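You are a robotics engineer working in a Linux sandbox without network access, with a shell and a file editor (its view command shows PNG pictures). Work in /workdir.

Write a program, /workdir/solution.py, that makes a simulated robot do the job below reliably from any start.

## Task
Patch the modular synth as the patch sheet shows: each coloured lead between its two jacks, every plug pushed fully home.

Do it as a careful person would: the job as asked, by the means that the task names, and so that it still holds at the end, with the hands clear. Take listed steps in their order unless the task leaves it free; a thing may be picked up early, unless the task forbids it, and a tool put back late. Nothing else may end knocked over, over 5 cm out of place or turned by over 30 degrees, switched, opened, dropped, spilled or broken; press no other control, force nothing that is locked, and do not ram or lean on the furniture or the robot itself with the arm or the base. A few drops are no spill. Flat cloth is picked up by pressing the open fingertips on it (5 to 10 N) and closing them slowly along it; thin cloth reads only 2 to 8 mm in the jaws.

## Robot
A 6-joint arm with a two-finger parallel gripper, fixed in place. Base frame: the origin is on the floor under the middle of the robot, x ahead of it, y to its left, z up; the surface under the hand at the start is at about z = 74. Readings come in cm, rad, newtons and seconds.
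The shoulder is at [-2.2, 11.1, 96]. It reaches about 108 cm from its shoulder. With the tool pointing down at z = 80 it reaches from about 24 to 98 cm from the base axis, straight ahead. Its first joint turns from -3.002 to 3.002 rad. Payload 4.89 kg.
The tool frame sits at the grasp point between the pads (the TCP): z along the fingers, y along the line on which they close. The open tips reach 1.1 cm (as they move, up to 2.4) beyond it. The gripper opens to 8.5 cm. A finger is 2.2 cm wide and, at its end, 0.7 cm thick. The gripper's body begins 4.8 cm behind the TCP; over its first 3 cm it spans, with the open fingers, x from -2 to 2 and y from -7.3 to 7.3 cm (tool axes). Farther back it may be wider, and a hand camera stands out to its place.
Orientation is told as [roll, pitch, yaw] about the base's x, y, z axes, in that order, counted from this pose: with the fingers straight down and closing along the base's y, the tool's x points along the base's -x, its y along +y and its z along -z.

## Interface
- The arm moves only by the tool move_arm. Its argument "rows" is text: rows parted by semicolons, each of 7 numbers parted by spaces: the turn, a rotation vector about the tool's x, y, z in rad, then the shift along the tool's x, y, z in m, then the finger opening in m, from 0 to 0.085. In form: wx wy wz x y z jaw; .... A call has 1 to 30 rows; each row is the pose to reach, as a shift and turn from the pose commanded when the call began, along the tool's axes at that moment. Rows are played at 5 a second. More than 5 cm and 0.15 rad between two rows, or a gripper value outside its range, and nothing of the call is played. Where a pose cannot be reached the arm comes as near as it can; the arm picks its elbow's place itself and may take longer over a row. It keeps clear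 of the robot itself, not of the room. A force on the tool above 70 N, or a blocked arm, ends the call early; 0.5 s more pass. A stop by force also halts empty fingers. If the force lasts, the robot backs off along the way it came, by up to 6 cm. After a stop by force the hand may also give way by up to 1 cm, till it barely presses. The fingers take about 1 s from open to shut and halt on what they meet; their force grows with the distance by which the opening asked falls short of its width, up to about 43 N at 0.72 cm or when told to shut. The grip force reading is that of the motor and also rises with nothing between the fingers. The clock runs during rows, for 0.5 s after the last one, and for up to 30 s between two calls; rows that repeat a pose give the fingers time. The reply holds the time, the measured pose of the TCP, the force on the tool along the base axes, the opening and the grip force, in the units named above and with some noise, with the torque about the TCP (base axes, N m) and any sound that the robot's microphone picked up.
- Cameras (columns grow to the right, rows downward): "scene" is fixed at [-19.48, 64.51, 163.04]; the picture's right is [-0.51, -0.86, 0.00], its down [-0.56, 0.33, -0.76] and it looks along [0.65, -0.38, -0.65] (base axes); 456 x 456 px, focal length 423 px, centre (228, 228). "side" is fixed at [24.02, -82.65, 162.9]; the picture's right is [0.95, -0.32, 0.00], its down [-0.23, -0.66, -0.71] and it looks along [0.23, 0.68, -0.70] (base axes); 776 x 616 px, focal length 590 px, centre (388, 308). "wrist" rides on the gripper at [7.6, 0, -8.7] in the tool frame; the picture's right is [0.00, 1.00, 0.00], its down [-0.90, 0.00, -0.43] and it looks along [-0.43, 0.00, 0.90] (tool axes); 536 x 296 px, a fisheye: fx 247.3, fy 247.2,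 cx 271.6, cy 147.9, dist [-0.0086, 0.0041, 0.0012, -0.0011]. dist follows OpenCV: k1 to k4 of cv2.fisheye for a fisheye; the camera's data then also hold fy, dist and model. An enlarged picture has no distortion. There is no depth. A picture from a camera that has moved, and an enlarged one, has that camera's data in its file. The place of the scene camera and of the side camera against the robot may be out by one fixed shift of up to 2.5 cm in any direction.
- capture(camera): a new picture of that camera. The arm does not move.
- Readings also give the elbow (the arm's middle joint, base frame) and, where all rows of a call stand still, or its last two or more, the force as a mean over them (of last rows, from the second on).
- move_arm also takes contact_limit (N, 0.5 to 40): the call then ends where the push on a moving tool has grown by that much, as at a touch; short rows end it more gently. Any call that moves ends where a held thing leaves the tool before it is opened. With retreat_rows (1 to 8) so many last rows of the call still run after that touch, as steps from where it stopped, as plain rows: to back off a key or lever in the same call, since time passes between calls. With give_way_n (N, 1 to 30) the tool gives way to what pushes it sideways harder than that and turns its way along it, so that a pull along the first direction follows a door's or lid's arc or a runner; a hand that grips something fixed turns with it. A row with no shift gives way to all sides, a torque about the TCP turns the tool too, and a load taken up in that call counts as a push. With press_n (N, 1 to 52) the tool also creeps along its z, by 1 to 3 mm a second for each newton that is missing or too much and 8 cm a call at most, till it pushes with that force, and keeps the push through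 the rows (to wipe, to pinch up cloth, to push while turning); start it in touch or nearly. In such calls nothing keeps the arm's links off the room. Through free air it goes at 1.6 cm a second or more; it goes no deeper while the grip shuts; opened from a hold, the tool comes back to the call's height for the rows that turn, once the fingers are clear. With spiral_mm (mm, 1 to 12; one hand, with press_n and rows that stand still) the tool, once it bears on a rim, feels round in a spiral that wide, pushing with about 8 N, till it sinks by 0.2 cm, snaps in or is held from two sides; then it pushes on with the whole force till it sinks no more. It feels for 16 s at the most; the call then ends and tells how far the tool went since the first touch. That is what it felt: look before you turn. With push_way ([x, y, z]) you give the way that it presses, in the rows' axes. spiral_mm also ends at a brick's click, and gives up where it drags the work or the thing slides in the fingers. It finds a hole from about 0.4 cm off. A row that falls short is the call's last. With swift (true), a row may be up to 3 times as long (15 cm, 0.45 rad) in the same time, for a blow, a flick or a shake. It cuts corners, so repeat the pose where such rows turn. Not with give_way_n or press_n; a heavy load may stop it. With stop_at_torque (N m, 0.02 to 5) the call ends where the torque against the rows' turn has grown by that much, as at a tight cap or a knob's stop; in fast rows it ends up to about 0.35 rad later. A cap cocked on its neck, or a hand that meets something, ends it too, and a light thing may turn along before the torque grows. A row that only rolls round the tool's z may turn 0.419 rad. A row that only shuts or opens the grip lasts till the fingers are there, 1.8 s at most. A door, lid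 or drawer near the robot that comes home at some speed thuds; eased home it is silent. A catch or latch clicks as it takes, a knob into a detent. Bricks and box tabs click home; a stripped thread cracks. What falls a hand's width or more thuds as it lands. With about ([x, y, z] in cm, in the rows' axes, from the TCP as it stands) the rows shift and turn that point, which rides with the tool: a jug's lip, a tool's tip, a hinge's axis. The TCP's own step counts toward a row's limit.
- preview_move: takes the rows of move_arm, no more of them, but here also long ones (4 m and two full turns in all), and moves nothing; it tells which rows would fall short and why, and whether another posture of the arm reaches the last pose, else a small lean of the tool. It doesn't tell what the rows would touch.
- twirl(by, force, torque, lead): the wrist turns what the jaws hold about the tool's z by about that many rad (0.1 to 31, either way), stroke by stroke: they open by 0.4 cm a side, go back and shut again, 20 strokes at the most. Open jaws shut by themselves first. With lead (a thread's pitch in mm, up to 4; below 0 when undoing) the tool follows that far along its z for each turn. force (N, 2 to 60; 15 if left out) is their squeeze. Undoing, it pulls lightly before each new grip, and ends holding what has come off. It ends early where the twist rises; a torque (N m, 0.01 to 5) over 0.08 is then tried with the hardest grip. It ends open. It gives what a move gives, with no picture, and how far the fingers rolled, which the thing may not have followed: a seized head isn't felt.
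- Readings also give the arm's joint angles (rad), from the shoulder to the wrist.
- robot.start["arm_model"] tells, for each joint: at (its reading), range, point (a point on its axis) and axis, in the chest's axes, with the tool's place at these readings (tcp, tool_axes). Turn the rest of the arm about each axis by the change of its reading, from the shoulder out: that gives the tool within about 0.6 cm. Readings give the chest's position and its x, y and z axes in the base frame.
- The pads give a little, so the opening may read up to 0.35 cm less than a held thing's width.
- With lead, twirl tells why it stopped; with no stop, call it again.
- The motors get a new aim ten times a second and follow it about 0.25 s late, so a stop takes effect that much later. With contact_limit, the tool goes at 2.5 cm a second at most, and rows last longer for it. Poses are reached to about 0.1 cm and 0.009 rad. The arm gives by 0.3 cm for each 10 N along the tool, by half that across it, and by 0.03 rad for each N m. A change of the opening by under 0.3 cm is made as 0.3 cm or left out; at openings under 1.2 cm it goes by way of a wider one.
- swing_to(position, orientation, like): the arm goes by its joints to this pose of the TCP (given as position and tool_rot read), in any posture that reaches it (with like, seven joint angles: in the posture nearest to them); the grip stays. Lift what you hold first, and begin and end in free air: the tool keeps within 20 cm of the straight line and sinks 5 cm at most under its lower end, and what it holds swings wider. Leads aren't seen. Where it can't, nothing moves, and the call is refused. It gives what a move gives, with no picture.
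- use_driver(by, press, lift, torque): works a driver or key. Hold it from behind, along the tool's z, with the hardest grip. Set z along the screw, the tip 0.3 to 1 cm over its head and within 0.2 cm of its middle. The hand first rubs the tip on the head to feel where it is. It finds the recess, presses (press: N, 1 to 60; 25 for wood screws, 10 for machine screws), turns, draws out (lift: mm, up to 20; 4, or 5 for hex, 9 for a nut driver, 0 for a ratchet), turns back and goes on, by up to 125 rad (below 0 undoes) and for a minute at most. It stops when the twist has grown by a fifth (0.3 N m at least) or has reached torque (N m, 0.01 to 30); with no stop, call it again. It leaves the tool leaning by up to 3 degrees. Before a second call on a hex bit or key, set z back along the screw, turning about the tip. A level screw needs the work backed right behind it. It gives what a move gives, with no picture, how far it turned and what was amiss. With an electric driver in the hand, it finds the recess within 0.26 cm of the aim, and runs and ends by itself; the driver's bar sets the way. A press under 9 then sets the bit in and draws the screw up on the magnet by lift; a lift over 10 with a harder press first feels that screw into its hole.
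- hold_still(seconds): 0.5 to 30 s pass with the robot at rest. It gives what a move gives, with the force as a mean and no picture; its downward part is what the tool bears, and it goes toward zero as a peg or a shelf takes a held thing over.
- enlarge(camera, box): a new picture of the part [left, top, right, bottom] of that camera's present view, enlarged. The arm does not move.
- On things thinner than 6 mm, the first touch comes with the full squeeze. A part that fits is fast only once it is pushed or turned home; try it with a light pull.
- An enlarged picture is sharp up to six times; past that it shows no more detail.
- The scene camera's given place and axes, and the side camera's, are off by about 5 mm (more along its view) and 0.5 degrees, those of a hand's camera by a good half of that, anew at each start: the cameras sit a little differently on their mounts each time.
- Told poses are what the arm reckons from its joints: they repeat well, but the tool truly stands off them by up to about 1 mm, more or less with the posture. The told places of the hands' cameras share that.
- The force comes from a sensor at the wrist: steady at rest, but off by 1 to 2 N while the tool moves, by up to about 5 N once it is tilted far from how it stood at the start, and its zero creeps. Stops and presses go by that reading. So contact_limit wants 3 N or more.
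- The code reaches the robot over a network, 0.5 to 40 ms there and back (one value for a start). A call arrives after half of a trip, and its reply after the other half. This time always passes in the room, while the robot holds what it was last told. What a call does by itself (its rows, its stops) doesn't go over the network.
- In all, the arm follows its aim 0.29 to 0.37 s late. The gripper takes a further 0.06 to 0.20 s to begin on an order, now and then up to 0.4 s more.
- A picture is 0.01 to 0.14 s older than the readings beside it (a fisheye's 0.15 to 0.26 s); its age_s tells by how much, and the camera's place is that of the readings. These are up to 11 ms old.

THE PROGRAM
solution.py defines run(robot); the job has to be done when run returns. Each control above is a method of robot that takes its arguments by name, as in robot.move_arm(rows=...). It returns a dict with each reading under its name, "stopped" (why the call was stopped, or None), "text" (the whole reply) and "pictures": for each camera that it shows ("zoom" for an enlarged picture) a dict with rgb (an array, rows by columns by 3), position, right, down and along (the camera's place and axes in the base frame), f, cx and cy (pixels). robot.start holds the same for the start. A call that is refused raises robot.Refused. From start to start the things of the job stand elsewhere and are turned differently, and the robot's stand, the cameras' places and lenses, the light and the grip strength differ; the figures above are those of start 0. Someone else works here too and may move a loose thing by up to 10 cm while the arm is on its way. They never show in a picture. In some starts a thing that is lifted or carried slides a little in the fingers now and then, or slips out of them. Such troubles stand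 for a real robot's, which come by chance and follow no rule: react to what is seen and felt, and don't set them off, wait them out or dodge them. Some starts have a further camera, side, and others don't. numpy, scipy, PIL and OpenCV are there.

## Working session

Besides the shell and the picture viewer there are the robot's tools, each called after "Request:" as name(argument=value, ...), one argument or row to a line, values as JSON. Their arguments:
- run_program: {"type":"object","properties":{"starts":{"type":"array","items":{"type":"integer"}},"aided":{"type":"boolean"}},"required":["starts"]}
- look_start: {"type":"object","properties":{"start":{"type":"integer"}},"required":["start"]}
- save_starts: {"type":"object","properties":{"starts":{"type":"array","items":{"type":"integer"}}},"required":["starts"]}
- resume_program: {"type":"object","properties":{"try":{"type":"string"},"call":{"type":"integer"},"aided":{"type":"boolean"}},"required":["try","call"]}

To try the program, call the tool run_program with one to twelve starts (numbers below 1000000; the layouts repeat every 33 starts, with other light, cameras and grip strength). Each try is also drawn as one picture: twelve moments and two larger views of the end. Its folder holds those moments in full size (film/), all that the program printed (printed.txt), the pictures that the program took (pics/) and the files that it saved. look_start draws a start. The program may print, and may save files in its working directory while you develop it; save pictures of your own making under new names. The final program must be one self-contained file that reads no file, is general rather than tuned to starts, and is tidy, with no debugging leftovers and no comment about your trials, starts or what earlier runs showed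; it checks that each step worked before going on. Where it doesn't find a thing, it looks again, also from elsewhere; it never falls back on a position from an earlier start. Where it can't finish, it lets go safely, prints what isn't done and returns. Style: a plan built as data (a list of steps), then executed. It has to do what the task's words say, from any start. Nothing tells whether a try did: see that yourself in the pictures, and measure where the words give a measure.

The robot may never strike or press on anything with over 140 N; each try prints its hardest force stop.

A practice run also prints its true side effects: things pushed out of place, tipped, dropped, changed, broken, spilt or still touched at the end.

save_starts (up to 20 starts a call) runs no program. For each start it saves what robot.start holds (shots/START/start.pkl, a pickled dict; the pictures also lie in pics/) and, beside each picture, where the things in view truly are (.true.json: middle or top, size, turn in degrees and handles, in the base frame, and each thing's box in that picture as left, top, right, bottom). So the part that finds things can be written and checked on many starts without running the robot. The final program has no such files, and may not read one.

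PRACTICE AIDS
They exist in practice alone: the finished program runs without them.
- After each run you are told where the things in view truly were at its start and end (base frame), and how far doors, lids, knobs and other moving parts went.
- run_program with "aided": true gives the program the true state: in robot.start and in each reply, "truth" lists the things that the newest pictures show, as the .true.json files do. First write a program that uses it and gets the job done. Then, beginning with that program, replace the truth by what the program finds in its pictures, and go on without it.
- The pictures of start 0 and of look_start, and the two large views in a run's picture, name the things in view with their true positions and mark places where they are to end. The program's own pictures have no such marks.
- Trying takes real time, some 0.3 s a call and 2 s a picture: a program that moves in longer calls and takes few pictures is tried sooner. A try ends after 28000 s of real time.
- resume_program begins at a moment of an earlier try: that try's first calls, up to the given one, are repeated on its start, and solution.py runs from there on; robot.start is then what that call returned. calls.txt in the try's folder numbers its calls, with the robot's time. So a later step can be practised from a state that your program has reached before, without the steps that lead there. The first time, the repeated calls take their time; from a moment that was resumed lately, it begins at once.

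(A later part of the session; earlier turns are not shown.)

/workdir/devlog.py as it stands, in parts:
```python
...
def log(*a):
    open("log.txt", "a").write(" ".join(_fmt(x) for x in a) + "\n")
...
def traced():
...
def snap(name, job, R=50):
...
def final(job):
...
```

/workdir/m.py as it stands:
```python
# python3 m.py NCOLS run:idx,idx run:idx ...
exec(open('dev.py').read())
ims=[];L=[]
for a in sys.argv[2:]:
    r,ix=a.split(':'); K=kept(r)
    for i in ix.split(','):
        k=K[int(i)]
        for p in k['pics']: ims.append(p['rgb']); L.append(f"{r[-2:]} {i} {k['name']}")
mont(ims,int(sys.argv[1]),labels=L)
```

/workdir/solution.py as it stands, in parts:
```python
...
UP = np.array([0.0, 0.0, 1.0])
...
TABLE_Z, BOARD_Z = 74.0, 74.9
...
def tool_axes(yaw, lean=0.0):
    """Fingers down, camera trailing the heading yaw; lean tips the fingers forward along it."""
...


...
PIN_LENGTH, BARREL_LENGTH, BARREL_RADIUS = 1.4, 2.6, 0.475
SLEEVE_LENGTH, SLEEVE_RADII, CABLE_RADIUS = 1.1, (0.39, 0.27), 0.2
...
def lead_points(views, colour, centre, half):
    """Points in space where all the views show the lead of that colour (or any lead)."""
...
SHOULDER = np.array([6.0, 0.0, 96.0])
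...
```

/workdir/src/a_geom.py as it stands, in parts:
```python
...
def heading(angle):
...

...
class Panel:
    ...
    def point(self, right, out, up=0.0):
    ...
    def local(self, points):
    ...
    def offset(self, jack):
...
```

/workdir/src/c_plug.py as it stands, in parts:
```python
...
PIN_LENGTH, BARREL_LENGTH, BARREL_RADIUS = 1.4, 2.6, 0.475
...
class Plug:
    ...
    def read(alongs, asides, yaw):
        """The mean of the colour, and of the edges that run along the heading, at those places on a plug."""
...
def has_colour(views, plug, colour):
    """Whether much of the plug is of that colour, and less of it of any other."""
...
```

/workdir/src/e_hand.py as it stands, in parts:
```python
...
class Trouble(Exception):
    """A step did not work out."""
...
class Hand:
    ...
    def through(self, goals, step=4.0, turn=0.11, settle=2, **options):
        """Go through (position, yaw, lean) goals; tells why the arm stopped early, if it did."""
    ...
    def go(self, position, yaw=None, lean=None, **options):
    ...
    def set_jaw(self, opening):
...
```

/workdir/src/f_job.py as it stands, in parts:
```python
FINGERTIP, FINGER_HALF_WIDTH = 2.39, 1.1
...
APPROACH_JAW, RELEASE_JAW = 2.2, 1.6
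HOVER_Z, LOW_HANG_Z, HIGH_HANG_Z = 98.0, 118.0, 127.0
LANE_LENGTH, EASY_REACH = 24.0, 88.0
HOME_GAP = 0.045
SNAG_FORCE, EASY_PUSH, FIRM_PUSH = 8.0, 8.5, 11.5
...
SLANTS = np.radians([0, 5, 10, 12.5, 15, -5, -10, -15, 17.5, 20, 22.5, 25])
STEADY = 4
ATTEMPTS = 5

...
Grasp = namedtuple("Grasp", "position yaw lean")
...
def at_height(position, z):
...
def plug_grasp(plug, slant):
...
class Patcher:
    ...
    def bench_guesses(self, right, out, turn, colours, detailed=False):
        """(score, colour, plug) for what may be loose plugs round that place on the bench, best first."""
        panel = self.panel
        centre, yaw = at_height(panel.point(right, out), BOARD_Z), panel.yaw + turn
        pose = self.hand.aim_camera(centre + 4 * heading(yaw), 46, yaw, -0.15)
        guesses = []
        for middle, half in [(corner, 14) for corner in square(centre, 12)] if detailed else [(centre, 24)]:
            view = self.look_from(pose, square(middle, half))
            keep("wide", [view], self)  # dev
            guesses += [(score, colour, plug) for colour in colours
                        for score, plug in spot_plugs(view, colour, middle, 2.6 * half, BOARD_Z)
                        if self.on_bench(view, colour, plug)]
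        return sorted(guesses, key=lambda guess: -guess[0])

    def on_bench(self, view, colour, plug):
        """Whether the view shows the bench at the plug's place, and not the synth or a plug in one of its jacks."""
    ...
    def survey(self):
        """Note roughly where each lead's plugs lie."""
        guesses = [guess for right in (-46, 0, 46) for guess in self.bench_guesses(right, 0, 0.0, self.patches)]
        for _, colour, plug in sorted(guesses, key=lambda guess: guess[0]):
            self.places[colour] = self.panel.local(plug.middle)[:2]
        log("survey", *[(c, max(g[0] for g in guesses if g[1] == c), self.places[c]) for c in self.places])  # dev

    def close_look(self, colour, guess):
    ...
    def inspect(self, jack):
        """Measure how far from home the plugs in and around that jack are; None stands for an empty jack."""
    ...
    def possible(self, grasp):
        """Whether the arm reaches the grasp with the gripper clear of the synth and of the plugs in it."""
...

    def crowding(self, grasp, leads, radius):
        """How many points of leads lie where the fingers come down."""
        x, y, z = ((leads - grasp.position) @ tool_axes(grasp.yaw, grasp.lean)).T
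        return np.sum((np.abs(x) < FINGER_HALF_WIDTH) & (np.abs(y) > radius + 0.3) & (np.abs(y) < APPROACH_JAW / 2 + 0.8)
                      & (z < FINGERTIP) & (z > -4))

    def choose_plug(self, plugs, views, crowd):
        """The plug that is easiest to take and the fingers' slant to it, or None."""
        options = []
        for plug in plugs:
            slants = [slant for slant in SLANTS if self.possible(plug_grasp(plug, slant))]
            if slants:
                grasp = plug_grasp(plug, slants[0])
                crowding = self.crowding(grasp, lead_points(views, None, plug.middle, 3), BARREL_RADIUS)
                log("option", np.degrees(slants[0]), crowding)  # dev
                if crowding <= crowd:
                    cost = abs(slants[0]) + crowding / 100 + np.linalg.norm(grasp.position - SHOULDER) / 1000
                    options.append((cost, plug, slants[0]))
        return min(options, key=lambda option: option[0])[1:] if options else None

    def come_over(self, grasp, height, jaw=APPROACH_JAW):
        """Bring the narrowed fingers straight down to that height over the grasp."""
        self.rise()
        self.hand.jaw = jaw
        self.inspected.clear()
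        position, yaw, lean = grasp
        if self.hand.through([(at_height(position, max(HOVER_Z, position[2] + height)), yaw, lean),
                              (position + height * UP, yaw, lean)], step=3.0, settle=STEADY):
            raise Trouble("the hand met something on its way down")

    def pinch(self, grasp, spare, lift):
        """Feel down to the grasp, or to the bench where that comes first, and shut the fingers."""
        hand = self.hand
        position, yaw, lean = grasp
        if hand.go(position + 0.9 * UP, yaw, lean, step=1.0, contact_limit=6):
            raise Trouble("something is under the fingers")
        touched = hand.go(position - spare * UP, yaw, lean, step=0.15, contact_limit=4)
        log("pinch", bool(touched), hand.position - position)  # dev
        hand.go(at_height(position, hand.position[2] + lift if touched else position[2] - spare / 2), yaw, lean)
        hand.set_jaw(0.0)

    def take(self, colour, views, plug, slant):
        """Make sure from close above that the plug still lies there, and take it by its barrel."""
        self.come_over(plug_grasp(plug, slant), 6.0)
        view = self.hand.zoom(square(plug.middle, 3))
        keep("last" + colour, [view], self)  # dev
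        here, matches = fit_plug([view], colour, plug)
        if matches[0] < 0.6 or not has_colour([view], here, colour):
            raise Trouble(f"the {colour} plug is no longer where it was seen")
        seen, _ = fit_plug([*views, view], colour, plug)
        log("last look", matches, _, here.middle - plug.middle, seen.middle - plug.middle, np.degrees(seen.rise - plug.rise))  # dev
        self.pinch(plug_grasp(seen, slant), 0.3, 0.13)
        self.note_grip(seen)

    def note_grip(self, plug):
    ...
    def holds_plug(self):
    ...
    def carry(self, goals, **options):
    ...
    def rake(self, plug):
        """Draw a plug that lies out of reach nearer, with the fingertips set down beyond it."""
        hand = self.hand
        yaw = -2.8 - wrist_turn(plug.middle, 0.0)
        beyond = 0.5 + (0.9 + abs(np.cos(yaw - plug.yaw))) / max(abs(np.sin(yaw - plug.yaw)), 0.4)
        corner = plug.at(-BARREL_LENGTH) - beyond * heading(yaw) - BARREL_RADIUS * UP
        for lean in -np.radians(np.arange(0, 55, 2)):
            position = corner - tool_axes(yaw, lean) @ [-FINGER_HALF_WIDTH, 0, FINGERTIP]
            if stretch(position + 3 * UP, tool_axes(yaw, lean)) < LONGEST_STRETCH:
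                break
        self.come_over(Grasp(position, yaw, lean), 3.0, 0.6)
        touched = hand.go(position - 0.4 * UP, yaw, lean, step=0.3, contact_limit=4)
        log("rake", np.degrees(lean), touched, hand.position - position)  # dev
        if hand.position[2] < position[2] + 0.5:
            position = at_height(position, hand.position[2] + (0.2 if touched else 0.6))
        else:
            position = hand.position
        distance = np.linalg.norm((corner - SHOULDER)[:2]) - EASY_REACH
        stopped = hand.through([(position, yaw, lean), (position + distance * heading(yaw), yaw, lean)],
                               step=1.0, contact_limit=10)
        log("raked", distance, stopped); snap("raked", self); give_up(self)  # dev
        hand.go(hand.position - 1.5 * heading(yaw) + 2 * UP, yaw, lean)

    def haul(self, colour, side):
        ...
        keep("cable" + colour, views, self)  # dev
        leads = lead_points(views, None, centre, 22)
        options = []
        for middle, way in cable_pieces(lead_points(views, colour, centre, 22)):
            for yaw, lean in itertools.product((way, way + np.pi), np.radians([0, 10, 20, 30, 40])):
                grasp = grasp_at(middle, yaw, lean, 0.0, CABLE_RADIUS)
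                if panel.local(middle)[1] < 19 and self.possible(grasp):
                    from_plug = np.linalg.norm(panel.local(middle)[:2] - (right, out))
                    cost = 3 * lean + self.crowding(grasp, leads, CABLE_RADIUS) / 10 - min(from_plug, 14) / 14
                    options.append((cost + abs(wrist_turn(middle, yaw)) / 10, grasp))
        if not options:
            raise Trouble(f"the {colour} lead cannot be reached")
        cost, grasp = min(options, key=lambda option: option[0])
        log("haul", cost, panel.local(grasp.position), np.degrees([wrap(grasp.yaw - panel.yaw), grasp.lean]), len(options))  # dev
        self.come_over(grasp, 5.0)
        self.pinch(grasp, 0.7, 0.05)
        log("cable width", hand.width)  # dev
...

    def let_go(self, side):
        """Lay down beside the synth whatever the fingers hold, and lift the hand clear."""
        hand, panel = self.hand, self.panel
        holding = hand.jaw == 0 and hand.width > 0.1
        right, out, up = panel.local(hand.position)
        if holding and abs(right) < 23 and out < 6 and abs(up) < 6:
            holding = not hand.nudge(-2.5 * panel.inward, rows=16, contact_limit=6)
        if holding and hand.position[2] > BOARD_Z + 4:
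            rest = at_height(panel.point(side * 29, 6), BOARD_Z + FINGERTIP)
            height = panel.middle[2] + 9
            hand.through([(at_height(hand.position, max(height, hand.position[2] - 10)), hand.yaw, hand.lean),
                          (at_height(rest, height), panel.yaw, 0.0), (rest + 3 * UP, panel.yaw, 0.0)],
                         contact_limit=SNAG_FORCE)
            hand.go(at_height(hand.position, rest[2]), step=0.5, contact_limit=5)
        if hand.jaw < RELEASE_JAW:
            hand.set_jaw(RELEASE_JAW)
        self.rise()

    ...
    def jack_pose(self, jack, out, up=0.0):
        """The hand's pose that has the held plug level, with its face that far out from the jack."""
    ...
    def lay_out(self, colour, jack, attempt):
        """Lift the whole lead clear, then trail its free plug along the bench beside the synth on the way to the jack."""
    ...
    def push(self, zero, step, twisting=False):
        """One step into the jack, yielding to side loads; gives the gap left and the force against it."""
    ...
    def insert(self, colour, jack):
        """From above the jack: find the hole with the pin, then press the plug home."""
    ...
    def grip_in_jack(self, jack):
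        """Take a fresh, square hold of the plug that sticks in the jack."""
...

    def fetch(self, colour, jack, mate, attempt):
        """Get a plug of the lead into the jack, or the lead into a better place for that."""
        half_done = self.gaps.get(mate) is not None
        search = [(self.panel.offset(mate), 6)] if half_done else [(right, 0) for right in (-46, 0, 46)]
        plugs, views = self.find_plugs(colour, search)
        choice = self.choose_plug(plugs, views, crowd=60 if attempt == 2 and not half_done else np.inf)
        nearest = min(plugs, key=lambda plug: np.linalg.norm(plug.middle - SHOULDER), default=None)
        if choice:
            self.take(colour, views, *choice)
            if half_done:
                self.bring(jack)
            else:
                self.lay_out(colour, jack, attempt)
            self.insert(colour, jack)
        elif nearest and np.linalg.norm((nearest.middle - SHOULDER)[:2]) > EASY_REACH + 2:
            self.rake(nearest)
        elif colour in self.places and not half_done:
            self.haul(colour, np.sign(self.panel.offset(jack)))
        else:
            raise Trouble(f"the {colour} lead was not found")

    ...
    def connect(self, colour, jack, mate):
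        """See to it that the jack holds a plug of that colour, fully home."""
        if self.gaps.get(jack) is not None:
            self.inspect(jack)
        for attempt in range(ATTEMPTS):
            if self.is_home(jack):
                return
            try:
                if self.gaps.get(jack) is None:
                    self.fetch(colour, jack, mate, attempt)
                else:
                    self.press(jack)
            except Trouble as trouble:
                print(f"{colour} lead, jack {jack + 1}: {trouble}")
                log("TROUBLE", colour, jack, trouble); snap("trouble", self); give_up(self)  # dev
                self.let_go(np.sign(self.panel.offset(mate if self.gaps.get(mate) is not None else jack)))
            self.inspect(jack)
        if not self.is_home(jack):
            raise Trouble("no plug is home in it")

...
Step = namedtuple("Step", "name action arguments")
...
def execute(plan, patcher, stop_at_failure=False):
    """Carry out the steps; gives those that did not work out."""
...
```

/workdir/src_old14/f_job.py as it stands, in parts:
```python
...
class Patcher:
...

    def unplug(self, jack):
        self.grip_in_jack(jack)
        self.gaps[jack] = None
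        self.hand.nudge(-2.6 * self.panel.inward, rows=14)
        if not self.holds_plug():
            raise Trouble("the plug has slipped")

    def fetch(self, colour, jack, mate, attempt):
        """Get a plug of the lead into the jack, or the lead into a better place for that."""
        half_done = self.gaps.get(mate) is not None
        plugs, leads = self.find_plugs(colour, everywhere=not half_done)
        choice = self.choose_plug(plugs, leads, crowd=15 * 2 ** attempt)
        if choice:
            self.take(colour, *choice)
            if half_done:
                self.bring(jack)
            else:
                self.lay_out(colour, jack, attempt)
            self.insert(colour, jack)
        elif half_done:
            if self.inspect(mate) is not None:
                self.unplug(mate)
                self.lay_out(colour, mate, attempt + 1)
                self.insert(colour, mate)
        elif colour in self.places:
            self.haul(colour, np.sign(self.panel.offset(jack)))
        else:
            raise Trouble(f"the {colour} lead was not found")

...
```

```bash
cd /workdir && for r in 020_start64 020_start62 021_start44 021_start40 019_start5; do echo $r; grep -B6 -A1 "^pinch" runs/$r/log.txt | python3 -c "
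import sys,re
L=sys.stdin.read().split('\n')
for i,l in enumerate(L):
    if l.startswith('pinch'):
        p=[q for q in L[max(i-6,0):i] if '[[' in q]; ll=[q for q in L[i-2:i] if q.startswith('last look')]
        if ll: print('  ',p[-1][:50] if p else '',ll[0].split(']')[-2],l[6:],L[i+1][:10])
"; done
```

```text
020_start64
   pink [[38.66 14.20 -9.32] [-89.85 -0.25] [1.00 1.0  [-0.00 -0.01 0.02 False [0.02 0.03 -0.06] width 0.92
   pink [[44.54 5.89 -9.78] [-68.56 -14.31] [1.00 1.0  [0.00 -0.02 -0.03 True [-0.00 -0.00 0.19] width 0.92
   purple [[-38.67 14.30 -9.32] [89.61 -0.06] [1.00 1  [-0.00 -0.00 0.03 True [0.04 0.07 -0.00] width 0.95
   purple [[29.19 9.20 -9.33] [-60.80 0.07] [1.00 1.0  [-0.00 -0.01 0.03 True [0.04 -0.01 -0.02] width 0.95
   red [[-7.18 14.38 -9.37] [88.85 -1.08] [1.00 1.00]  [-0.00 0.01 0.03 True [0.03 0.07 -0.00] width 0.95
   red [[-26.20 9.11 -9.39] [74.40 -0.12] [1.00 1.00]  [-0.01 0.00 0.01 True [0.02 0.07 0.02] width 0.95
   yellow [[37.45 -11.71 -9.27] [-0.22 -0.33] [1.00 1  [0.00 -0.00 0.03 True [0.03 0.03 -0.06] width 0.95
   yellow [[-44.14 9.04 -9.81] [74.79 -18.66] [1.00 1  [-0.01 0.01 -0.00 True [0.02 0.06 0.25] width 0.95
   green [[-37.41 -11.92 -9.34] [0.08 0.49] [1.00 1.0  [0.00 -0.01 0.06 True [0.00 -0.06 0.00] width 0.95
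   green [[-28.87 9.60 -9.35] [58.70 -0.14] [1.00 1.0  [-0.00 -0.00 0.05 True [0.07 -0.01 -0.01] width 0.92
   blue [[-52.10 -4.93 -10.36] [-23.62 0.18] [1.00 1.  [-0.02 -0.04 0.13 True [-0.04 0.03 0.09] width 0.95
   blue [[-38.46 8.41 -9.39] [65.49 -0.20] [1.00 1.00  [-0.01 -0.00 0.03 False [0.02 0.03 0.04] width 0.95
   orange [[56.79 -8.29 -10.22] [-17.10 0.05] [1.00 1  [-0.00 -0.01 0.02 True [0.02 -0.03 -0.02] width 0.95
   orange [[30.91 8.94 -9.14] [-67.58 -0.46] [1.00 1.  [-0.00 -0.00 -0.02 False [0.03 -0.00 -0.18] width 0.95
020_start62
   pink [[38.65 14.28 -9.36] [-89.99 -0.07] [1.00 1.0  [0.00 -0.00 0.01 True [0.01 0.01 -0.01] width 0.97
   pink [[44.71 8.91 -9.93] [-71.17 -14.22] [1.00 1.0  [0.01 -0.01 0.00 True [0.01 -0.05 0.23] width 0.92
   purple [[-38.87 14.11 -9.36] [89.52 -0.09] [1.00 1  [-0.01 -0.00 0.01 False [-0.01 0.04 0.00] width 0.97
   purple [[29.24 9.32 -9.31] [-61.24 -0.01] [1.00 1.  [0.00 0.00 0.02 False [0.02 0.02 -0.05] width 0.92
   red [[-7.33 14.38 -9.36] [89.29 0.06] [1.00 1.00]]  [0.00 0.01 0.02 True [-0.01 0.06 -0.02] width 0.97
   red [[-26.51 9.25 -9.34] [74.78 0.06] [1.00 1.00]]  [0.00 0.01 0.02 True [-0.01 0.01 -0.08] width 0.97
   yellow [[41.60 -11.82 -9.30] [-0.18 -0.21] [1.00 1  [-0.00 -0.01 0.02 True [-0.02 -0.05 -0.07] width 0.97
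   yellow [[-35.46 9.38 -9.27] [76.29 -0.02] [1.00 1.  [-0.00 -0.00 -0.00 True [0.07 0.01 -0.08] width 0.92
   green [[-41.60 -12.05 -9.28] [-0.29 -0.23] [1.00 1  [0.01 -0.01 -0.00 False [-0.02 -0.01 -0.04] width 0.97
   green [[-29.38 9.41 -9.21] [59.62 0.39] [1.00 1.00  [-0.01 -0.00 -0.01 True [0.10 0.02 -0.13] width 0.92
   blue [[-51.64 -2.62 -10.24] [-50.77 -0.55] [1.00 1  [0.00 -0.01 0.05 True [-0.04 -0.02 -0.03] width 0.97
   blue [[-38.14 7.12 -9.35] [60.24 0.45] [1.00 1.00]  [-0.01 -0.01 0.04 True [-0.03 -0.03 0.01] width 0.97
021_start44
   pink [[38.67 14.27 -9.26] [-89.96 -0.28] [1.00 1.0  [0.00 0.00 0.01 True [-0.01 0.01 -0.16] width 0.97
   pink [[44.68 8.98 -9.95] [-72.16 -14.06] [1.00 1.0  [0.00 0.01 0.02 True [0.03 -0.03 0.20] width 0.92
   purple [[-38.81 9.97 -9.30] [89.56 0.10] [1.00 1.0  [-0.00 -0.02 0.02 False [0.06 0.02 -0.14] width 0.97
   purple [[33.81 9.89 -9.32] [-77.38 -0.10] [1.00 1.  [0.00 0.00 0.00 True [-0.00 -0.01 -0.09] width 0.97
   red [[-7.33 14.41 -9.36] [88.95 0.30] [1.00 1.00]]  [-0.01 -0.00 -0.02 True [-0.02 -0.01 -0.02] width 0.97
   red [[-26.78 9.23 -9.38] [74.97 0.02] [1.00 1.00]]  [-0.01 -0.01 -0.00 True [0.02 0.09 -0.04] width 0.97
   yellow [[41.64 -11.58 -9.33] [-0.22 -0.18] [1.00 1  [-0.00 0.00 0.02 True [-0.05 0.01 -0.09] width 0.97
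   yellow [[-35.72 9.68 -9.34] [76.13 -0.38] [1.00 0.  [-0.01 -0.00 0.01 True [0.06 -0.03 -0.10] width 0.92
   green [[-41.55 -12.05 -9.33] [-0.07 0.13] [1.00 1.  [-0.00 0.00 -0.01 False [-0.03 -0.02 -0.07] width 0.97
   green [[-33.61 8.40 -9.31] [62.82 0.05] [1.00 1.00  [-0.01 -0.01 0.01 False [-0.00 0.04 -0.13] width 0.92
   blue [[-60.02 -15.36 -10.30] [-4.70 0.50] [1.00 1.  [0.00 0.00 0.01 True [-0.04 -0.01 -0.05] width 0.97
   blue [[-38.74 9.07 -9.26] [68.24 0.31] [1.00 1.00]  [-0.01 -0.01 0.02 False [0.05 -0.03 -0.19] width 0.97
   orange [[56.69 -6.91 -10.24] [12.08 -0.82] [1.00 1  [-0.00 -0.00 0.00 True [-0.01 -0.04 -0.12] width 0.97
   orange [[30.13 7.31 -9.34] [-60.30 -0.51] [1.00 1.  [0.00 0.01 0.02 True [0.03 0.02 -0.07] width 0.97
021_start40
   pink [[38.69 14.30 -9.29] [-89.88 -0.24] [1.00 1.0  [0.01 0.00 0.01 True [0.05 -0.01 -0.11] width 0.97
   pink [[43.15 10.34 -9.53] [-79.92 0.06] [1.00 1.00  [0.01 0.00 0.02 True [0.01 0.01 0.17] width 0.92
   purple [[-38.80 10.06 -9.29] [89.74 0.54] [1.00 1.  [0.00 0.00 -0.00 False [0.05 0.10 -0.10] width 0.92
   purple [[29.50 9.38 -9.30] [-60.77 0.09] [1.00 1.0  [0.00 0.01 0.00 True [-0.02 0.06 -0.09] width 0.97
   red [[-7.33 10.21 -9.37] [89.03 0.40] [1.00 1.00]]  [0.01 0.00 0.01 True [0.01 -0.02 -0.01] width 0.97
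   red [[-27.94 9.61 -9.31] [75.03 0.21] [1.00 1.00]]  [0.00 0.00 0.01 True [0.02 0.00 -0.07] width 0.92
   green [[-37.39 -12.05 -9.31] [-0.18 0.52] [1.00 1.  [-0.00 0.00 0.02 False [-0.00 0.01 -0.05] width 0.97
   green [[-33.56 8.45 -9.27] [62.17 0.49] [1.00 1.00  [0.00 0.00 -0.01 True [0.02 -0.04 -0.10] width 0.97
   yellow [[41.62 -11.68 -9.26] [-0.14 -0.14] [1.00 1  [-0.00 0.00 0.00 True [-0.01 0.02 -0.12] width 0.97
   yellow [[-43.67 9.27 -9.38] [77.53 -2.12] [1.00 1.  [-0.00 0.00 0.01 True [-0.04 -0.01 -0.01] width 0.97
   blue [[-52.04 -4.44 -10.19] [-7.38 0.01] [1.00 1.0  [-0.00 0.00 0.01 False [-0.00 -0.00 -0.09] width 0.97
   blue [[-38.43 8.75 -9.36] [66.93 0.36] [1.00 1.00]  [0.01 0.01 0.01 True [0.06 0.04 0.01] width 0.97
   orange [[62.63 -8.63 -10.19] [-29.14 0.18] [1.00 1  [0.00 -0.00 0.01 True [0.03 -0.04 -0.07] width 0.97
   orange [[27.88 8.80 -9.28] [-73.31 -0.04] [1.00 1.  [0.01 0.01 -0.01 True [0.03 0.03 -0.07] width 0.92
019_start5
   pink [[38.73 14.25 -9.40] [-90.00 0.04] [1.00 1.00  [0.00 -0.01 0.00 True [0.06 0.03 -0.03] width 0.94
   pink [[44.58 8.95 -9.85] [-71.94 -15.20] [1.00 1.0  [-0.00 -0.01 0.01 True [0.04 0.01 0.10] width 0.91
   purple [[-38.81 14.31 -9.35] [89.47 -0.19] [1.00 1  [0.00 0.00 0.03 False [0.07 0.05 -0.09] width 0.94
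   purple [[28.72 9.54 -9.34] [-62.60 0.10] [1.00 1.0  [-0.00 -0.00 0.01 True [0.05 -0.02 -0.10] width 0.94
   red [[-7.38 14.39 -9.29] [88.32 -0.01] [1.00 1.00]  [0.00 0.00 0.02 False [-0.01 -0.03 -0.16] width 0.94
   red [[-26.79 9.17 -9.31] [74.56 -0.10] [1.00 1.00]  [0.00 0.01 0.02 False [0.06 0.05 -0.18] width 0.94
   yellow [[41.60 -11.47 -9.26] [-0.31 0.00] [1.00 1.  [0.00 -0.02 0.03 False [-0.02 0.01 -0.18] width 0.94
   yellow [[-35.09 8.85 -9.32] [75.38 -0.18] [1.00 1.  [0.01 0.01 0.03 True [0.07 -0.02 -0.12] width 0.91
   green [[-41.58 -11.98 -9.30] [-0.38 -0.87] [1.00 1  [0.00 -0.00 0.03 True [-0.00 -0.01 -0.11] width 0.94
   green [[-29.43 9.42 -9.35] [59.69 0.09] [1.00 1.00  [-0.00 0.01 0.05 True [0.04 0.04 -0.08] width 0.94
   orange [[52.51 8.01 -10.26] [91.18 -1.05] [0.89 1.  [-0.01 0.01 0.04 False [0.01 0.01 -0.06] width 0.94
   orange [[30.30 8.68 -9.17] [-65.63 -0.28] [1.00 1.  [-0.01 0.00 -0.00 False [-0.01 0.04 -0.25] width 0.91
   blue [[-61.93 -8.89 -10.16] [28.95 -0.42] [1.00 1.  [0.01 0.00 -0.00 False [-0.04 -0.03 -0.16] width 0.94
   blue [[-38.64 10.08 -9.32] [73.74 0.19] [1.00 1.00  [0.00 0.00 0.02 True [0.01 0.04 -0.08] width 0.94
```

```bash
cd /workdir && python3 - <<'EOF'
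s=open('src/f_job.py').read()
def rep(a,b):
    global s
    assert s.count(a)==1,(s.count(a),a)
    s=s.replace(a,b)
rep('''                        if self.on_bench(view, colour, plug)]''','''                        if self.on_bench(view, colour, plug) and has_colour([view], plug, colour)]''')
rep('''        guesses = [guess for right in (-46, 0, 46) for guess in self.bench_guesses(right, 0, 0.0, self.patches)]
        for _, colour, plug in sorted(guesses, key=lambda guess: guess[0]):
            self.places[colour] = self.panel.local(plug.middle)[:2]
        log("survey", *[(c, max(g[0] for g in guesses if g[1] == c), self.places[c]) for c in self.places])  # dev
''','''        scores = dict.fromkeys(self.patches, 0.0)
        for detailed, right in [(False, right) for right in BENCH_SPOTS] + [(True, right) for right in BENCH_SPOTS[::-1]]:
            unsure = [colour for colour in scores if scores[colour] < 0.35 or not detailed]
            for score, colour, plug in self.bench_guesses(right, 0, 0.0, unsure, detailed) if unsure else []:
                if score > scores[colour]:
                    scores[colour], self.places[colour] = score, self.panel.local(plug.middle)[:2]
        log("survey", *[(c, scores[c], self.places[c]) for c in self.places])  # dev
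''')
rep('''LANE_LENGTH, EASY_REACH''','''BENCH_SPOTS = (-46, 0, 46)
LANE_LENGTH, EASY_REACH''')
rep('''[(right, 0) for right in (-46, 0, 46)]''','''[(right, 0) for right in BENCH_SPOTS]''')
rep('''        """The plug that is easiest to take and the fingers' slant to it, or None."""''','''        """The plug that is easiest to take, the fingers' slant to it and whether leads lie under them; or None."""''')
rep('''options.append((cost, plug, slants[0]))''','''options.append((cost, plug, slants[0], crowding > 150))''')
rep('''        """Feel down to the grasp, or to the bench where that comes first, and shut the fingers."""''','''        """Feel down to the grasp and shut the fingers; gives how far above it they met the bench, or something on it."""''')
rep('''        log("pinch", bool(touched), hand.position - position)  # dev
        hand.go(at_height(position, hand.position[2] + lift if touched else position[2] - spare / 2), yaw, lean)
        hand.set_jaw(0.0)
''','''        log("pinch", bool(touched), hand.position - position)  # dev
        short = hand.position[2] - position[2]
        hand.go(position + (short + lift if touched else -spare / 2) * UP, yaw, lean)
        hand.set_jaw(0.0)
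        return short
''')
rep('''    def take(self, colour, views, plug, slant):''','''    def take(self, colour, views, plug, slant, crowded):''')
rep('''        self.pinch(plug_grasp(seen, slant), 0.3, 0.13)
        self.note_grip(seen)
''','''        short = self.pinch(plug_grasp(seen, slant), 0.3, 0.13)
        self.note_grip(seen)
        if crowded and short > 0.15:
            self.carry([(at_height(self.hand.position, BOARD_Z + 6), self.hand.yaw, self.hand.lean)])
            raise Trouble(f"another lead keeps the fingers from a firm hold of the {colour} plug")
''')
rep('''        stopped = hand.through([(position, yaw, lean), (position + distance * heading(yaw), yaw, lean)],
                               step=1.0, contact_limit=10)
        log("raked", distance, stopped); snap''','''        hand.through([(position, yaw, lean), (position + distance * heading(yaw), yaw, lean)], step=1.0, contact_limit=10)
        log("raked", distance, hand.reply["stopped"]); snap''')
rep('''    def let_go(self, side):
        """Lay down beside the synth whatever the fingers hold, and lift the hand clear."""
''','''    def let_go(self, colour, jack, attempt):
        """Lay down beside the synth whatever the fingers hold, and lift the hand clear."""
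''')
rep('''            rest = at_height(panel.point(side * 29, 6), BOARD_Z + FINGERTIP)
''','''            side = np.sign(right if abs(right) > 23 else panel.offset(jack))
            self.places[colour] = (side * (29 + 3 * (attempt % 2)), 6 - 3 * (attempt % 2))
            rest = at_height(panel.point(*self.places[colour]), BOARD_Z + FINGERTIP)
''')
rep('''self.let_go(np.sign(self.panel.offset(mate if self.gaps.get(mate) is not None else jack)))''','''self.let_go(colour, jack if self.gaps.get(mate) is None else mate, attempt)''')
rep('''    def fetch(self, colour, jack, mate, attempt):''','''    def unplug(self, jack):
        """Twist the plug out of the jack and lift it above the row."""
        self.inspect(jack)
        if self.gaps[jack] is None:
            raise Trouble(f"jack {jack + 1} is empty again")
        zero = self.grip_in_jack(jack)
        gap, force = self.push(zero, -0.2)
        for _ in range(16):
            gap, force = self.push(zero, -np.clip(0.2 + 0.025 * (EASY_PUSH + force), 0.05, 0.35), twisting=True)
            if gap > PIN_LENGTH + 0.2 or force < -1.5 * FIRM_PUSH:
                break
        log("unplug", jack, traced())  # dev
        if gap < PIN_LENGTH or force < -5:
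            raise Trouble(f"the plug sticks in jack {jack + 1}")
        self.gaps[jack] = None
        self.carry([self.jack_pose(jack, 3.0), self.jack_pose(jack, 3.0, 3.0)], step=1.0, contact_limit=SNAG_FORCE)

    def fetch(self, colour, jack, mate, attempt):''')
rep('''        elif colour in self.places and not half_done:
            self.haul''','''        elif half_done:
            self.unplug(mate)
            self.lay_out(colour, mate, attempt + 1)
            self.insert(colour, mate)
        elif colour in self.places:
            self.haul''')
open('src/f_job.py','w').write(s)
EOF
cat resume.py; cat body.py; grep -n "" runs/021_start82/calls.txt | sed -n 95,108p | cut -c1-150
```

```text
# python3 resume.py RUN KEPTINDEX bodyfile : builds solution.py that restores the state and runs the body
exec(open('dev.py').read())
import base64,zlib,os
run_,i=sys.argv[1],int(sys.argv[2]); cache=f'mine/state_{run_}_{i}.pkl'
if not os.path.exists(cache):
    K=kept(run_); r=[k for k in K if k['name']=='ref'][-1]; k=K[i]
    s=int(run_.split('start')[1]); f=sorted(glob.glob(f'runs/{run_}/pics/*_wrist.json'))[0]; lens=json.load(open(f))
    sc=glob.glob(f'runs/{run_}/pics/000_scene.json') or glob.glob(f'shots/{s}/pics/*scene.json'); sc=json.load(open(sc[0]))
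    st=dict(panel=(k['panel'][0].tolist(),float(k['panel'][1])),mount=k['mount'].tolist(),image=PanelPrint(r['V'],r['P']).image.astype(np.float16).tolist(),lens=lens,scene=sc,
      gaps={a:(None if b is None else float(b)) for a,b in k.get('gaps',{}).items()},places={a:[float(x) for x in b] for a,b in k.get('places',{}).items()},jaw=k.get('jaw',8.5),grip=k['grip'] and [g.tolist() for g in k['grip']])
    pickle.dump(st,open(cache,'wb'))
st=pickle.load(open(cache,'rb'))
code=''.join(open(f).read() for f in sorted(glob.glob('src/*.py')))+open('devlog.py').read()
code+=f'''
import base64,zlib
STATE=pickle.loads(zlib.decompress(base64.b64decode({base64.b64encode(zlib.compress(pickle.dumps(st)))!r})))
def _run(robot):
    st=STATE; robot.start=dict(robot.start); robot.start['pictures']=dict(wrist=robot.capture(camera='wrist')['pictures']['wrist'],scene=robot.capture(camera='scene')['pictures']['scene'])
    job=Patcher(robot); hand=job.hand; job.panel=Panel(*st['panel']); hand.mount=np.array(st['mount']); hand.jaw=st['jaw']
    hand.lean=np.arcsin(np.clip(-hand.axes[2,0],-1,1))
    job.lettering=PanelPrint.__new__(PanelPrint); job.lettering.image=np.array(st['image'],np.float32); job.gaps=st['gaps']; job.places=st['places']; job.grip=st['grip'] and Plug(*st['grip'])
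    job.patches={{'blue': [0, 3], 'yellow': [1, 10], 'green': [2, 8], 'red': [5, 7], 'orange': [9, 12], 'purple': [11, 13], 'pink': [14, 15]}}
    body(job,hand)
'''+open(sys.argv[3]).read()
open('solution.py','w').write(code)
def body(job,hand):
    hand.jaw=0.0; job.gaps[1]=0.67; P=job.panel
    zero=job.grip_in_jack(1)
    def state():
        gap=P.local(hand.position + hand.axes @ job.grip.face)[1]; trace(gap,P.local(P.middle+hand.force-zero)); return gap,(zero-hand.force)@P.inward
    def load(F):
        g,f=state(); TRACE.pop()
        for _ in range(6):
            if f>F-0.7 or g<-0.1: break
            g,f=job.push(zero,min(0.15,0.028*(F-f)))
    def wiggle(deg):
        rows=[]
        for a in (.5,1,1,.3,-.4,-1,-1,-.3,.4,1,1,.3,-.4,-1,-1,-.5,0,0,0):
            r=Rotation.from_rotvec(np.radians(deg)*a*np.array([1.,0,0])); p=job.grip.face; rows.append((r.as_rotvec(),p-r.apply(p)))
        st=hand.send(rows); state(); log('wiggle',deg,st,traced())
    for i in range(9):
        load(10); wiggle(12)
    hand.nudge(-0.2*P.inward); hand.set_jaw(RELEASE_JAW); hand.go(hand.position+5*UP,step=2.0)
    job.inspect(1); log('synth',P.local(job.panel.middle),np.degrees(job.panel.yaw-P.yaw), P.local(job.panel.jack(1)))
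95:95 229.0 s move_arm
96:96 229.8 s move_arm
97:97 229.8 s enlarge
98:98 231.4 s move_arm
99:99 233.1 s move_arm
100:100 235.0 s move_arm
101:101 235.0 s enlarge
102:102 236.8 s move_arm
103:103 236.8 s enlarge
104:104 240.4 s move_arm
105:105 243.3 s move_arm
106:106 243.3 s enlarge
107:107 247.0 s move_arm
108:108 247.1 s enlarge
```

```bash
cd /workdir && cat > body.py <<'EOF'
def body(job,hand):
    hand.cast=np.array([1.13,1,0.92]); job.gaps[13]=0.0
    try:
        job.unplug(13); snap('out',job); job.lay_out('purple',13,1); job.insert('purple',13)
    except Trouble as t:
        log('TROUBLE',t); job.let_go('purple',13,0)
    job.inspect(13); snap('mid',job)
    job.connect('purple',11,13); snap('mid',job)
    job.connect('pink',15,14); job.connect('pink',14,15); final(job)
EOF
python3 resume.py 021_start82 17 body.py
```

```text
(no output)
```

Request:
resume_program(
  try="021_start82",
  call=103,
)

```text
start 82: the program crashed; ended at 559 s after 159 calls; force stops 0; side effects: none; picture: runs/022_start82/film.png
truly, at the start (base frame, cm): blue synth lead middle [10.5, 85.8, 74.2]; blue synth plug middle [14.9, 95.3, 74.5], turned 98.0 degrees; blue synth plug middle [18.3, 92.9, 74.5], turned 54.0 degrees; yellow synth lead middle [88.8, 21.6, 75.1]; yellow synth plug middle [94.6, 30.4, 75.4], turned 1.0 degrees; yellow synth plug middle [97.5, 27.4, 75.4], turned -32.0 degrees; green synth lead middle [32.9, 77.5, 75.1]; green synth plug middle [38.7, 86.2, 75.4], turned 126.0 degrees; green synth plug middle [41.7, 83.3, 75.4], turned -13.0 degrees; red synth lead middle [52.9, 37.3, 75.1]; red synth plug middle [44.1, 43.2, 75.4], turned -153.0 degrees; red synth plug middle [47.1, 46.1, 75.4], turned -148.0 degrees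; orange synth lead middle [97.3, 4.6, 74.2]; orange synth plug middle [104.2, 12.4, 74.5], turned -12.0 degrees; orange synth plug middle [106.7, 9.0, 74.5], turned -41.0 degrees; purple synth lead middle [30.6, 59.7, 75.1]
truly, at the end (base frame, cm): blue synth lead middle [10.5, 85.8, 74.2]; blue synth plug middle [14.9, 95.3, 74.5], turned 98.0 degrees; blue synth plug middle [18.3, 92.9, 74.5], turned 54.0 degrees; yellow synth lead middle [88.8, 21.6, 75.1]; yellow synth plug middle [94.6, 30.4, 75.4], turned 79.0 degrees; yellow synth plug middle [97.6, 27.4, 75.4], turned -28.0 degrees; green synth lead middle [32.9, 77.5, 75.1]; green synth plug middle [38.7, 86.2, 75.4], turned 118.0 degrees; green synth plug middle [41.7, 83.3, 75.4], turned 43.0 degrees; red synth lead middle [52.9, 37.4, 75.1]; red synth plug middle [44.1, 43.2, 75.4], turned 165.0 degrees; red synth plug middle [47.1, 46.2, 75.4], turned 178.0 degrees; orange synth lead middle [97.3, 4.6, 74.2]; orange synth plug middle [104.2, 12.4, 74.5], turned -12.0 degrees; orange synth plug middle [106.7, 9.0, 74.5], turned -41.0 degrees; purple synth lead middle [67.9, 25.7, 78.5]
purple lead, jack 12: another lead keeps the fingers from a firm hold of the purple plug
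purple lead, jack 12: the fingers did not close on a plug
purple lead, jack 12: stopped in row 3: the held thing left the tool; the commanded pose is now the measured one
purple lead, jack 12: the fingers did not close on a plug
purple lead, jack 12: the fingers did not close on a plug
Traceback (most recent call last):
  File "solution.py", line 1466, in run
    try: _run(Counted(robot))
         ~~~~^^^^^^^^^^^^^^^^
  File "solution.py", line 1478, in _run
    body(job,hand)
    ~~~~^^^^^^^^^^
  File "solution.py", line 1486, in body
    job.connect('purple',11,13); snap('mid',job)
    ~~~~~~~~~~~^^^^^^^^^^^^^^^^
  File "solution.py", line 1361, in connect
    raise Trouble("no plug is home in it")
<run_path>.Trouble: no plug is home in it
```

```bash
cd /workdir; cut -c1-330 runs/022_start82/log.txt
```

```text
# 0 check 240.50 call 6
panel moved [0.00 0.01] -0.02
GAP 13 [13 -0.01]
width 0.96 [-1.66 0.00 1.96] [-1.00 0.00 0.00]
unplug 13 0.00:-0,-4.6,0 0.39:-1,-5.1,-0 0.77:0,0.1,-0 1.10:1,-0.2,-0 1.47:0,-0.3,-1 1.79:1,-0.4,-1
# 1 out 277.60 call 19
# 2 pre 302.70 call 23
panel moved [0.01 0.02] -0.03
# 3 heldpurple 302.70 call 24
slip [-0.03 -0.01] -0.67 2
enter 0.00 1.49:-0,0.0,-0 1.24:-1,-0.3,-0 1.01:-0,1.4,1 0.76:0,2.4,-0 0.56:1,4.7,-1
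width 0.96 [-1.62 0.00 1.87] [-1.00 -0.00 0.00]
press 13 0.56:-0,6.3,1 0.18:-0,3.3,-0 0.01:0,6.0,1 -0.02:-0,11.2,2 -0.08:0,11.7,0
# 4 check 348.50 call 48
panel moved [-0.00 -0.06] 0.06
GAP 13 [13 -0.00]
# 5 mid 348.50 call 49
# 6 wide 353.70 call 52
# 7 nearpurple 361.40 call 56
purple [[37.04 5.99 -9.25] [-90.06 0.15] [1.00 1.00]]
option 0.00 450
# 8 lastpurple 366.90 call 59
last look [1.00] [1.00 1.00 1.00] [0.11 -0.06 -0.13] [0.01 0.00 -0.00] 0.12
pinch True [0.01 -0.01 0.25]
width 0.89 [-1.58 0.00 2.34] [-1.00 0.00 0.00]
TROUBLE purple 11 another lead keeps the fingers from a firm hold of the purple plug
# 9 trouble 376.60 call 65
# 10 check 399.90 call 74
panel moved [0.00 -0.00] 0.01
GAP 11
# 11 wide 405.80 call 77
# 12 nearpurple 413.30 call 81
purple [[35.35 7.87 -9.34] [-93.63 0.14] [1.00 1.00]]
option 0.00 210
# 13 lastpurple 418.60 call 84
last look [1.00] [1.00 1.00 1.00] [0.00 0.03 0.14] [0.01 0.00 0.01] 0.62
pinch True [-0.01 0.02 0.44]
width 0.00 [-1.51 -0.00 2.86] [-1.00 0.00 0.00]
TROUBLE purple 11 the fingers did not close on a plug
# 14 trouble 426.70 call 89
# 15 check 436.60 call 95
panel moved [-0.00 0.00] -0.02
GAP 11
# 16 wide 442.00 call 98
# 17 nearpurple 449.50 call 102
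purple [[35.38 7.84 -9.28] [-93.85 0.26] [1.00 1.00]]
option 0.00 374
# 18 lastpurple 454.90 call 105
last look [1.00] [1.00 1.00 1.00] [0.06 -0.01 0.09] [0.01 0.00 0.01] 0.29
pinch True [0.00 0.02 0.31]
width 0.84 [-1.51 -0.00 2.43] [-1.00 0.00 0.00]
TROUBLE purple 11 stopped in row 3: the held thing left the tool; the commanded pose is now the measured one
# 19 trouble 463.90 call 111
# 20 check 473.70 call 117
panel moved [0.00 0.01] 0.01
GAP 11
# 21 wide 479.50 call 120
# 22 nearpurple 487.00 call 124
purple [[35.23 7.89 -9.20] [-94.82 -0.18] [1.00 1.00]]
option 0.00 199
# 23 lastpurple 492.50 call 127
last look [1.00] [1.00 1.00 1.00] [0.03 -0.02 0.07] [0.00 0.00 0.01] 0.34
pinch True [-0.06 -0.04 -0.15]
width 1.20 [-1.52 -0.00 2.03] [-1.00 0.00 -0.00]
TROUBLE purple 11 the fingers did not close on a plug
# 24 trouble 507.70 call 132
# 25 check 517.60 call 138
panel moved [-0.00 -0.01] -0.06
GAP 11
# 26 wide 523.30 call 141
# 27 nearpurple 530.90 call 145
purple [[35.24 7.55 -9.33] [-94.52 -0.24] [1.00 1.00]]
option 0.00 209
# 28 lastpurple 536.30 call 148
last look [1.00] [1.00 1.00 1.00] [0.02 0.01 0.12] [0.01 0.00 0.02] 0.89
pinch True [0.04 -0.04 -0.02]
width 1.15 [-1.50 -0.00 2.07] [-1.00 -0.00 -0.00]
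TROUBLE purple 11 the fingers did not close on a plug
# 29 trouble 549.40 call 153
# 30 check 559.20 call 159
panel moved [0.01 -0.01] 0.06
GAP 11
```

```bash
cd /workdir && python3 m.py 4 022_start82:1,5,7,8,11,12,13,18,23,28
```

```text
(no output)
```

View /workdir/mine/a.jpg

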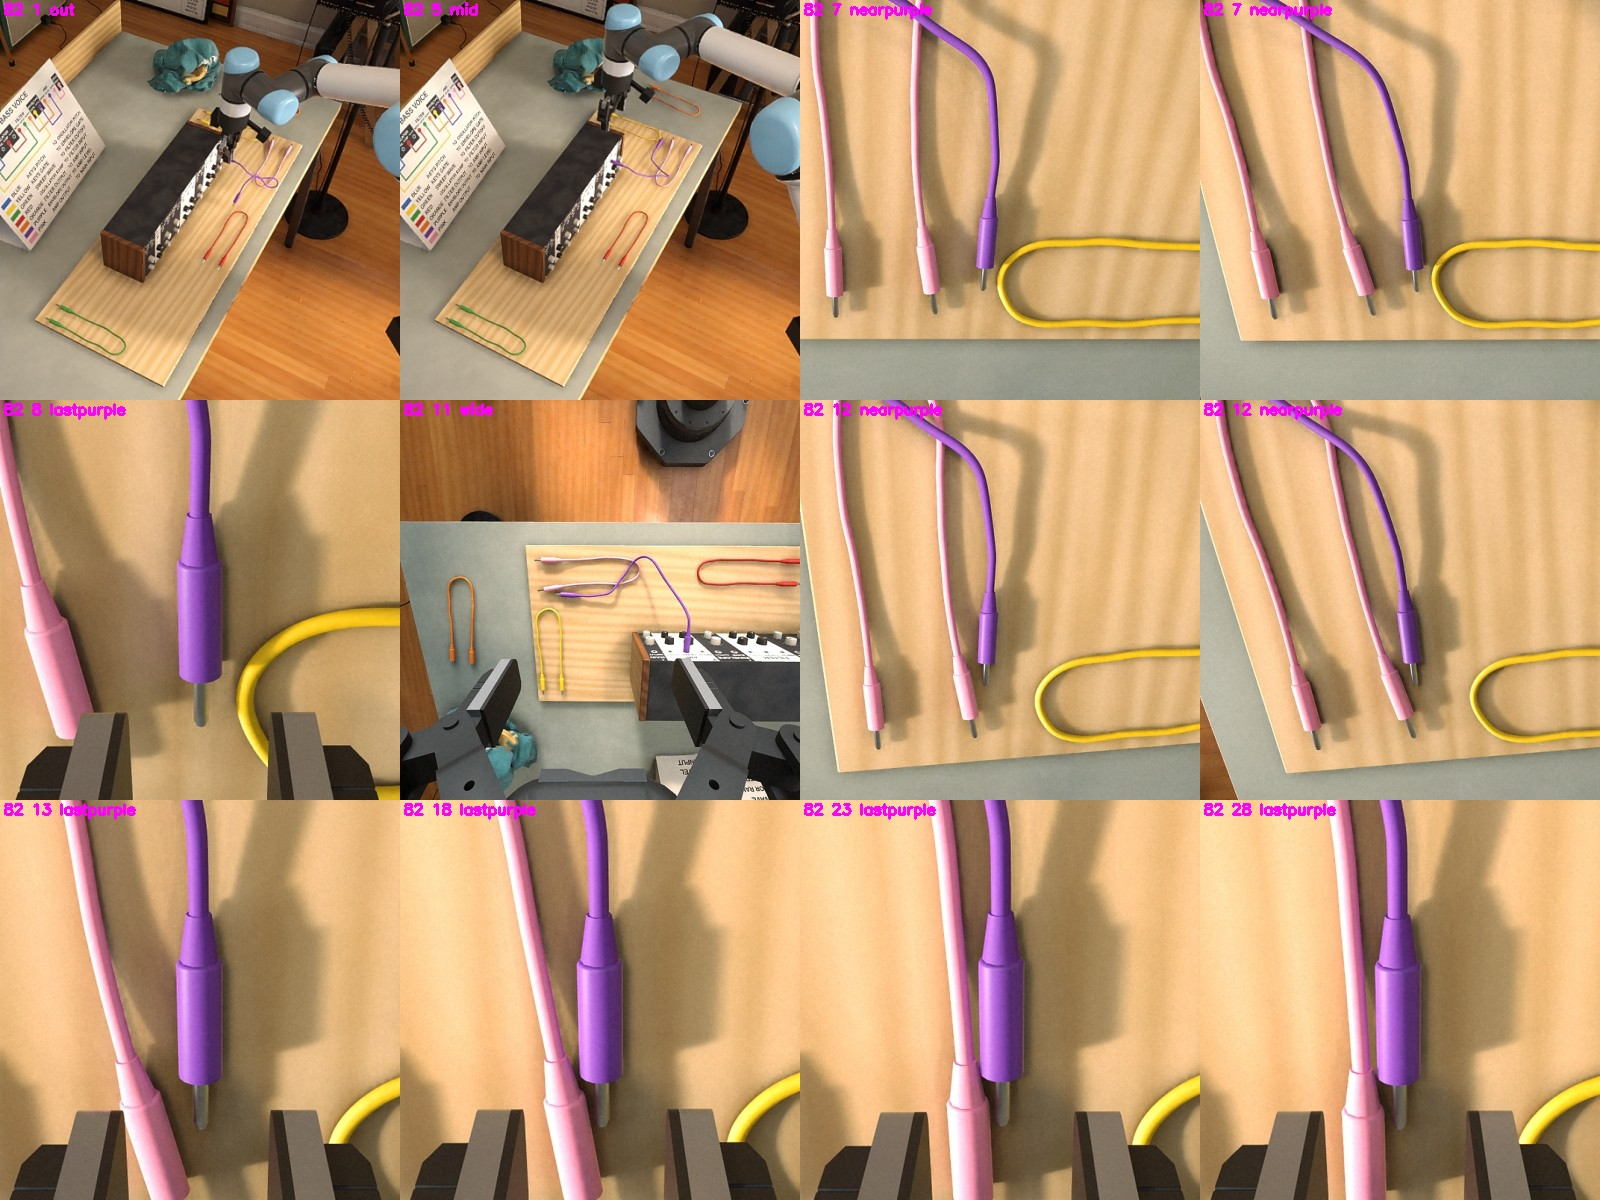

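```bash
cd /workdir && python3 - <<'EOF'
s=open('src/f_job.py').read()
def rep(a,b):
    global s
    assert s.count(a)==1,(s.count(a),a)
    s=s.replace(a,b)
a=s.index('    def crowding('); b=s.index('    def come_over(')
s=s[:a]+'''    def crowding(self, grasp, leads, radius):
        """How far to the side lies each of the leads' points that is where the fingers come down."""
        x, y, z = ((leads - grasp.position) @ tool_axes(grasp.yaw, grasp.lean)).T
        return y[(np.abs(x) < FINGER_HALF_WIDTH) & (np.abs(y) > radius + 0.3) & (np.abs(y) < APPROACH_JAW / 2 + 0.8)
                 & (z < FINGERTIP) & (z > -4)]

    def choose_plug(self, plugs, views, crowded_too):
        """The plug that is easiest to take, the fingers' slant to it and the crowding round it; or None."""
        options = []
        for plug in plugs:
            slants = [slant for slant in SLANTS if self.possible(plug_grasp(plug, slant))]
            if slants:
                grasp = plug_grasp(plug, slants[0])
                crowd = self.crowding(grasp, lead_points(views, None, plug.middle, 3), BARREL_RADIUS)
                log("option", np.degrees(slants[0]), len(crowd))  # dev
                if crowded_too or len(crowd) < CROWDED:
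                    cost = abs(slants[0]) + len(crowd) / 100 + np.linalg.norm(grasp.position - SHOULDER) / 1000
                    options.append((cost, plug, slants[0], crowd))
        return min(options, key=lambda option: option[0])[1:] if options else None

'''+s[b:]
rep('''    def take(self, colour, views, plug, slant, crowded):''','''    def take(self, colour, views, plug, slant, crowd):''')
rep('''        short = self.pinch(plug_grasp(seen, slant), 0.3, 0.13)
        self.note_grip(seen)
        if crowded and short > 0.15:
            self.carry([(at_height(self.hand.position, BOARD_Z + 6), self.hand.yaw, self.hand.lean)])
            raise Trouble(f"another lead keeps the fingers from a firm hold of the {colour} plug")
''','''        grasp = plug_grasp(seen, slant)
        short = self.pinch(grasp, 0.3, 0.13)
        if len(crowd) >= CROWDED and (short > 0.15 or not self.holds_plug()):
            self.make_room(grasp, crowd)
            raise Trouble(f"a cable kept the fingers from a firm hold of the {colour} plug")
        self.note_grip(seen)

    def make_room(self, grasp, crowd):
        """Push the plug away from the cable beside it, with the fingertips just above that cable."""
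        position, yaw, lean = grasp
        side = 1 if np.median(crowd) > 0 else -1
        distance = APPROACH_JAW / 2 - BARREL_RADIUS + 2.4 - np.min(np.abs(crowd[side * crowd > 0]))
        start = position + 2.2 * CABLE_RADIUS * UP
        end = Grasp(start - side * distance * tool_axes(yaw)[:, 1], yaw, lean)
        log("room", side, distance, self.possible(end))  # dev
        if self.possible(end):
            self.hand.set_jaw(APPROACH_JAW)
            self.hand.through([(start, yaw, lean), end], step=0.4, contact_limit=6)
''')
rep('''3 * lean + self.crowding(grasp, leads, CABLE_RADIUS) / 10''','''3 * lean + len(self.crowding(grasp, leads, CABLE_RADIUS)) / 10''')
rep('''crowd=60 if attempt == 2 and not half_done else np.inf)''','''crowded_too=attempt != 3)''')
rep('''STEADY = 4
ATTEMPTS = 5''','''STEADY, CROWDED, ATTEMPTS = 4, 60, 6''')
rep('''    def let_go(self, colour, jack, attempt):''','''    def let_go(self, colour, jack):''')
rep('''            self.places[colour] = (side * (29 + 3 * (attempt % 2)), 6 - 3 * (attempt % 2))
''','''            self.places[colour] = (side * 29, 6)
''')
rep('''else mate, attempt)''','''else mate)''')
open('src/f_job.py','w').write(s)
EOF
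grep -h "^option" runs/019*/log.txt runs/02[01]*/log.txt | awk '{print $3}' | sort -n | uniq -c | tail -42 | tr '\n' ' '
cat > body.py <<'EOF'
def body(job,hand):
    hand.cast=np.array([1.13,1,0.92]); job.gaps[13]=0.0
    execute([Step('a',job.connect,('purple',11,13)),Step('a',snap,('mid',job)),Step('b',job.connect,('pink',15,14)),Step('c',job.connect,('pink',14,15))],job); final(job)
EOF
python3 resume.py 021_start82 17 body.py; sed -i "s/job.places=st\['places'\];/job.places=st['places']; job.places['purple']=(36,6);/" solution.py; grep -n "" runs/022_start82/calls.txt | sed -n '148,156p;196,202p'
```

```text
    358 0       5 1       1 2       6 3       3 4       2 5       3 6       3 7       2 8       1 12       1 14       2 16       1 18       1 21       1 23       1 24       1 26       1 31       1 36       1 40       1 55       1 87       1 117       1 120       1 154       1 184       1 237       1 360       1 363       1 377       1 402       1 1390       1 2447 148:148 346.5 s move_arm
149:149 346.5 s enlarge
150:150 348.5 s move_arm
151:151 348.6 s enlarge
152:152 349.6 s enlarge
153:153 350.8 s move_arm
154:154 353.7 s move_arm
155:155 353.7 s enlarge
156:156 359.1 s move_arm
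196:196 434.5 s enlarge
197:197 436.6 s move_arm
198:198 436.6 s enlarge
199:199 438.8 s move_arm
200:200 442.0 s move_arm
201:201 442.1 s enlarge
202:202 447.4 s move_arm
```

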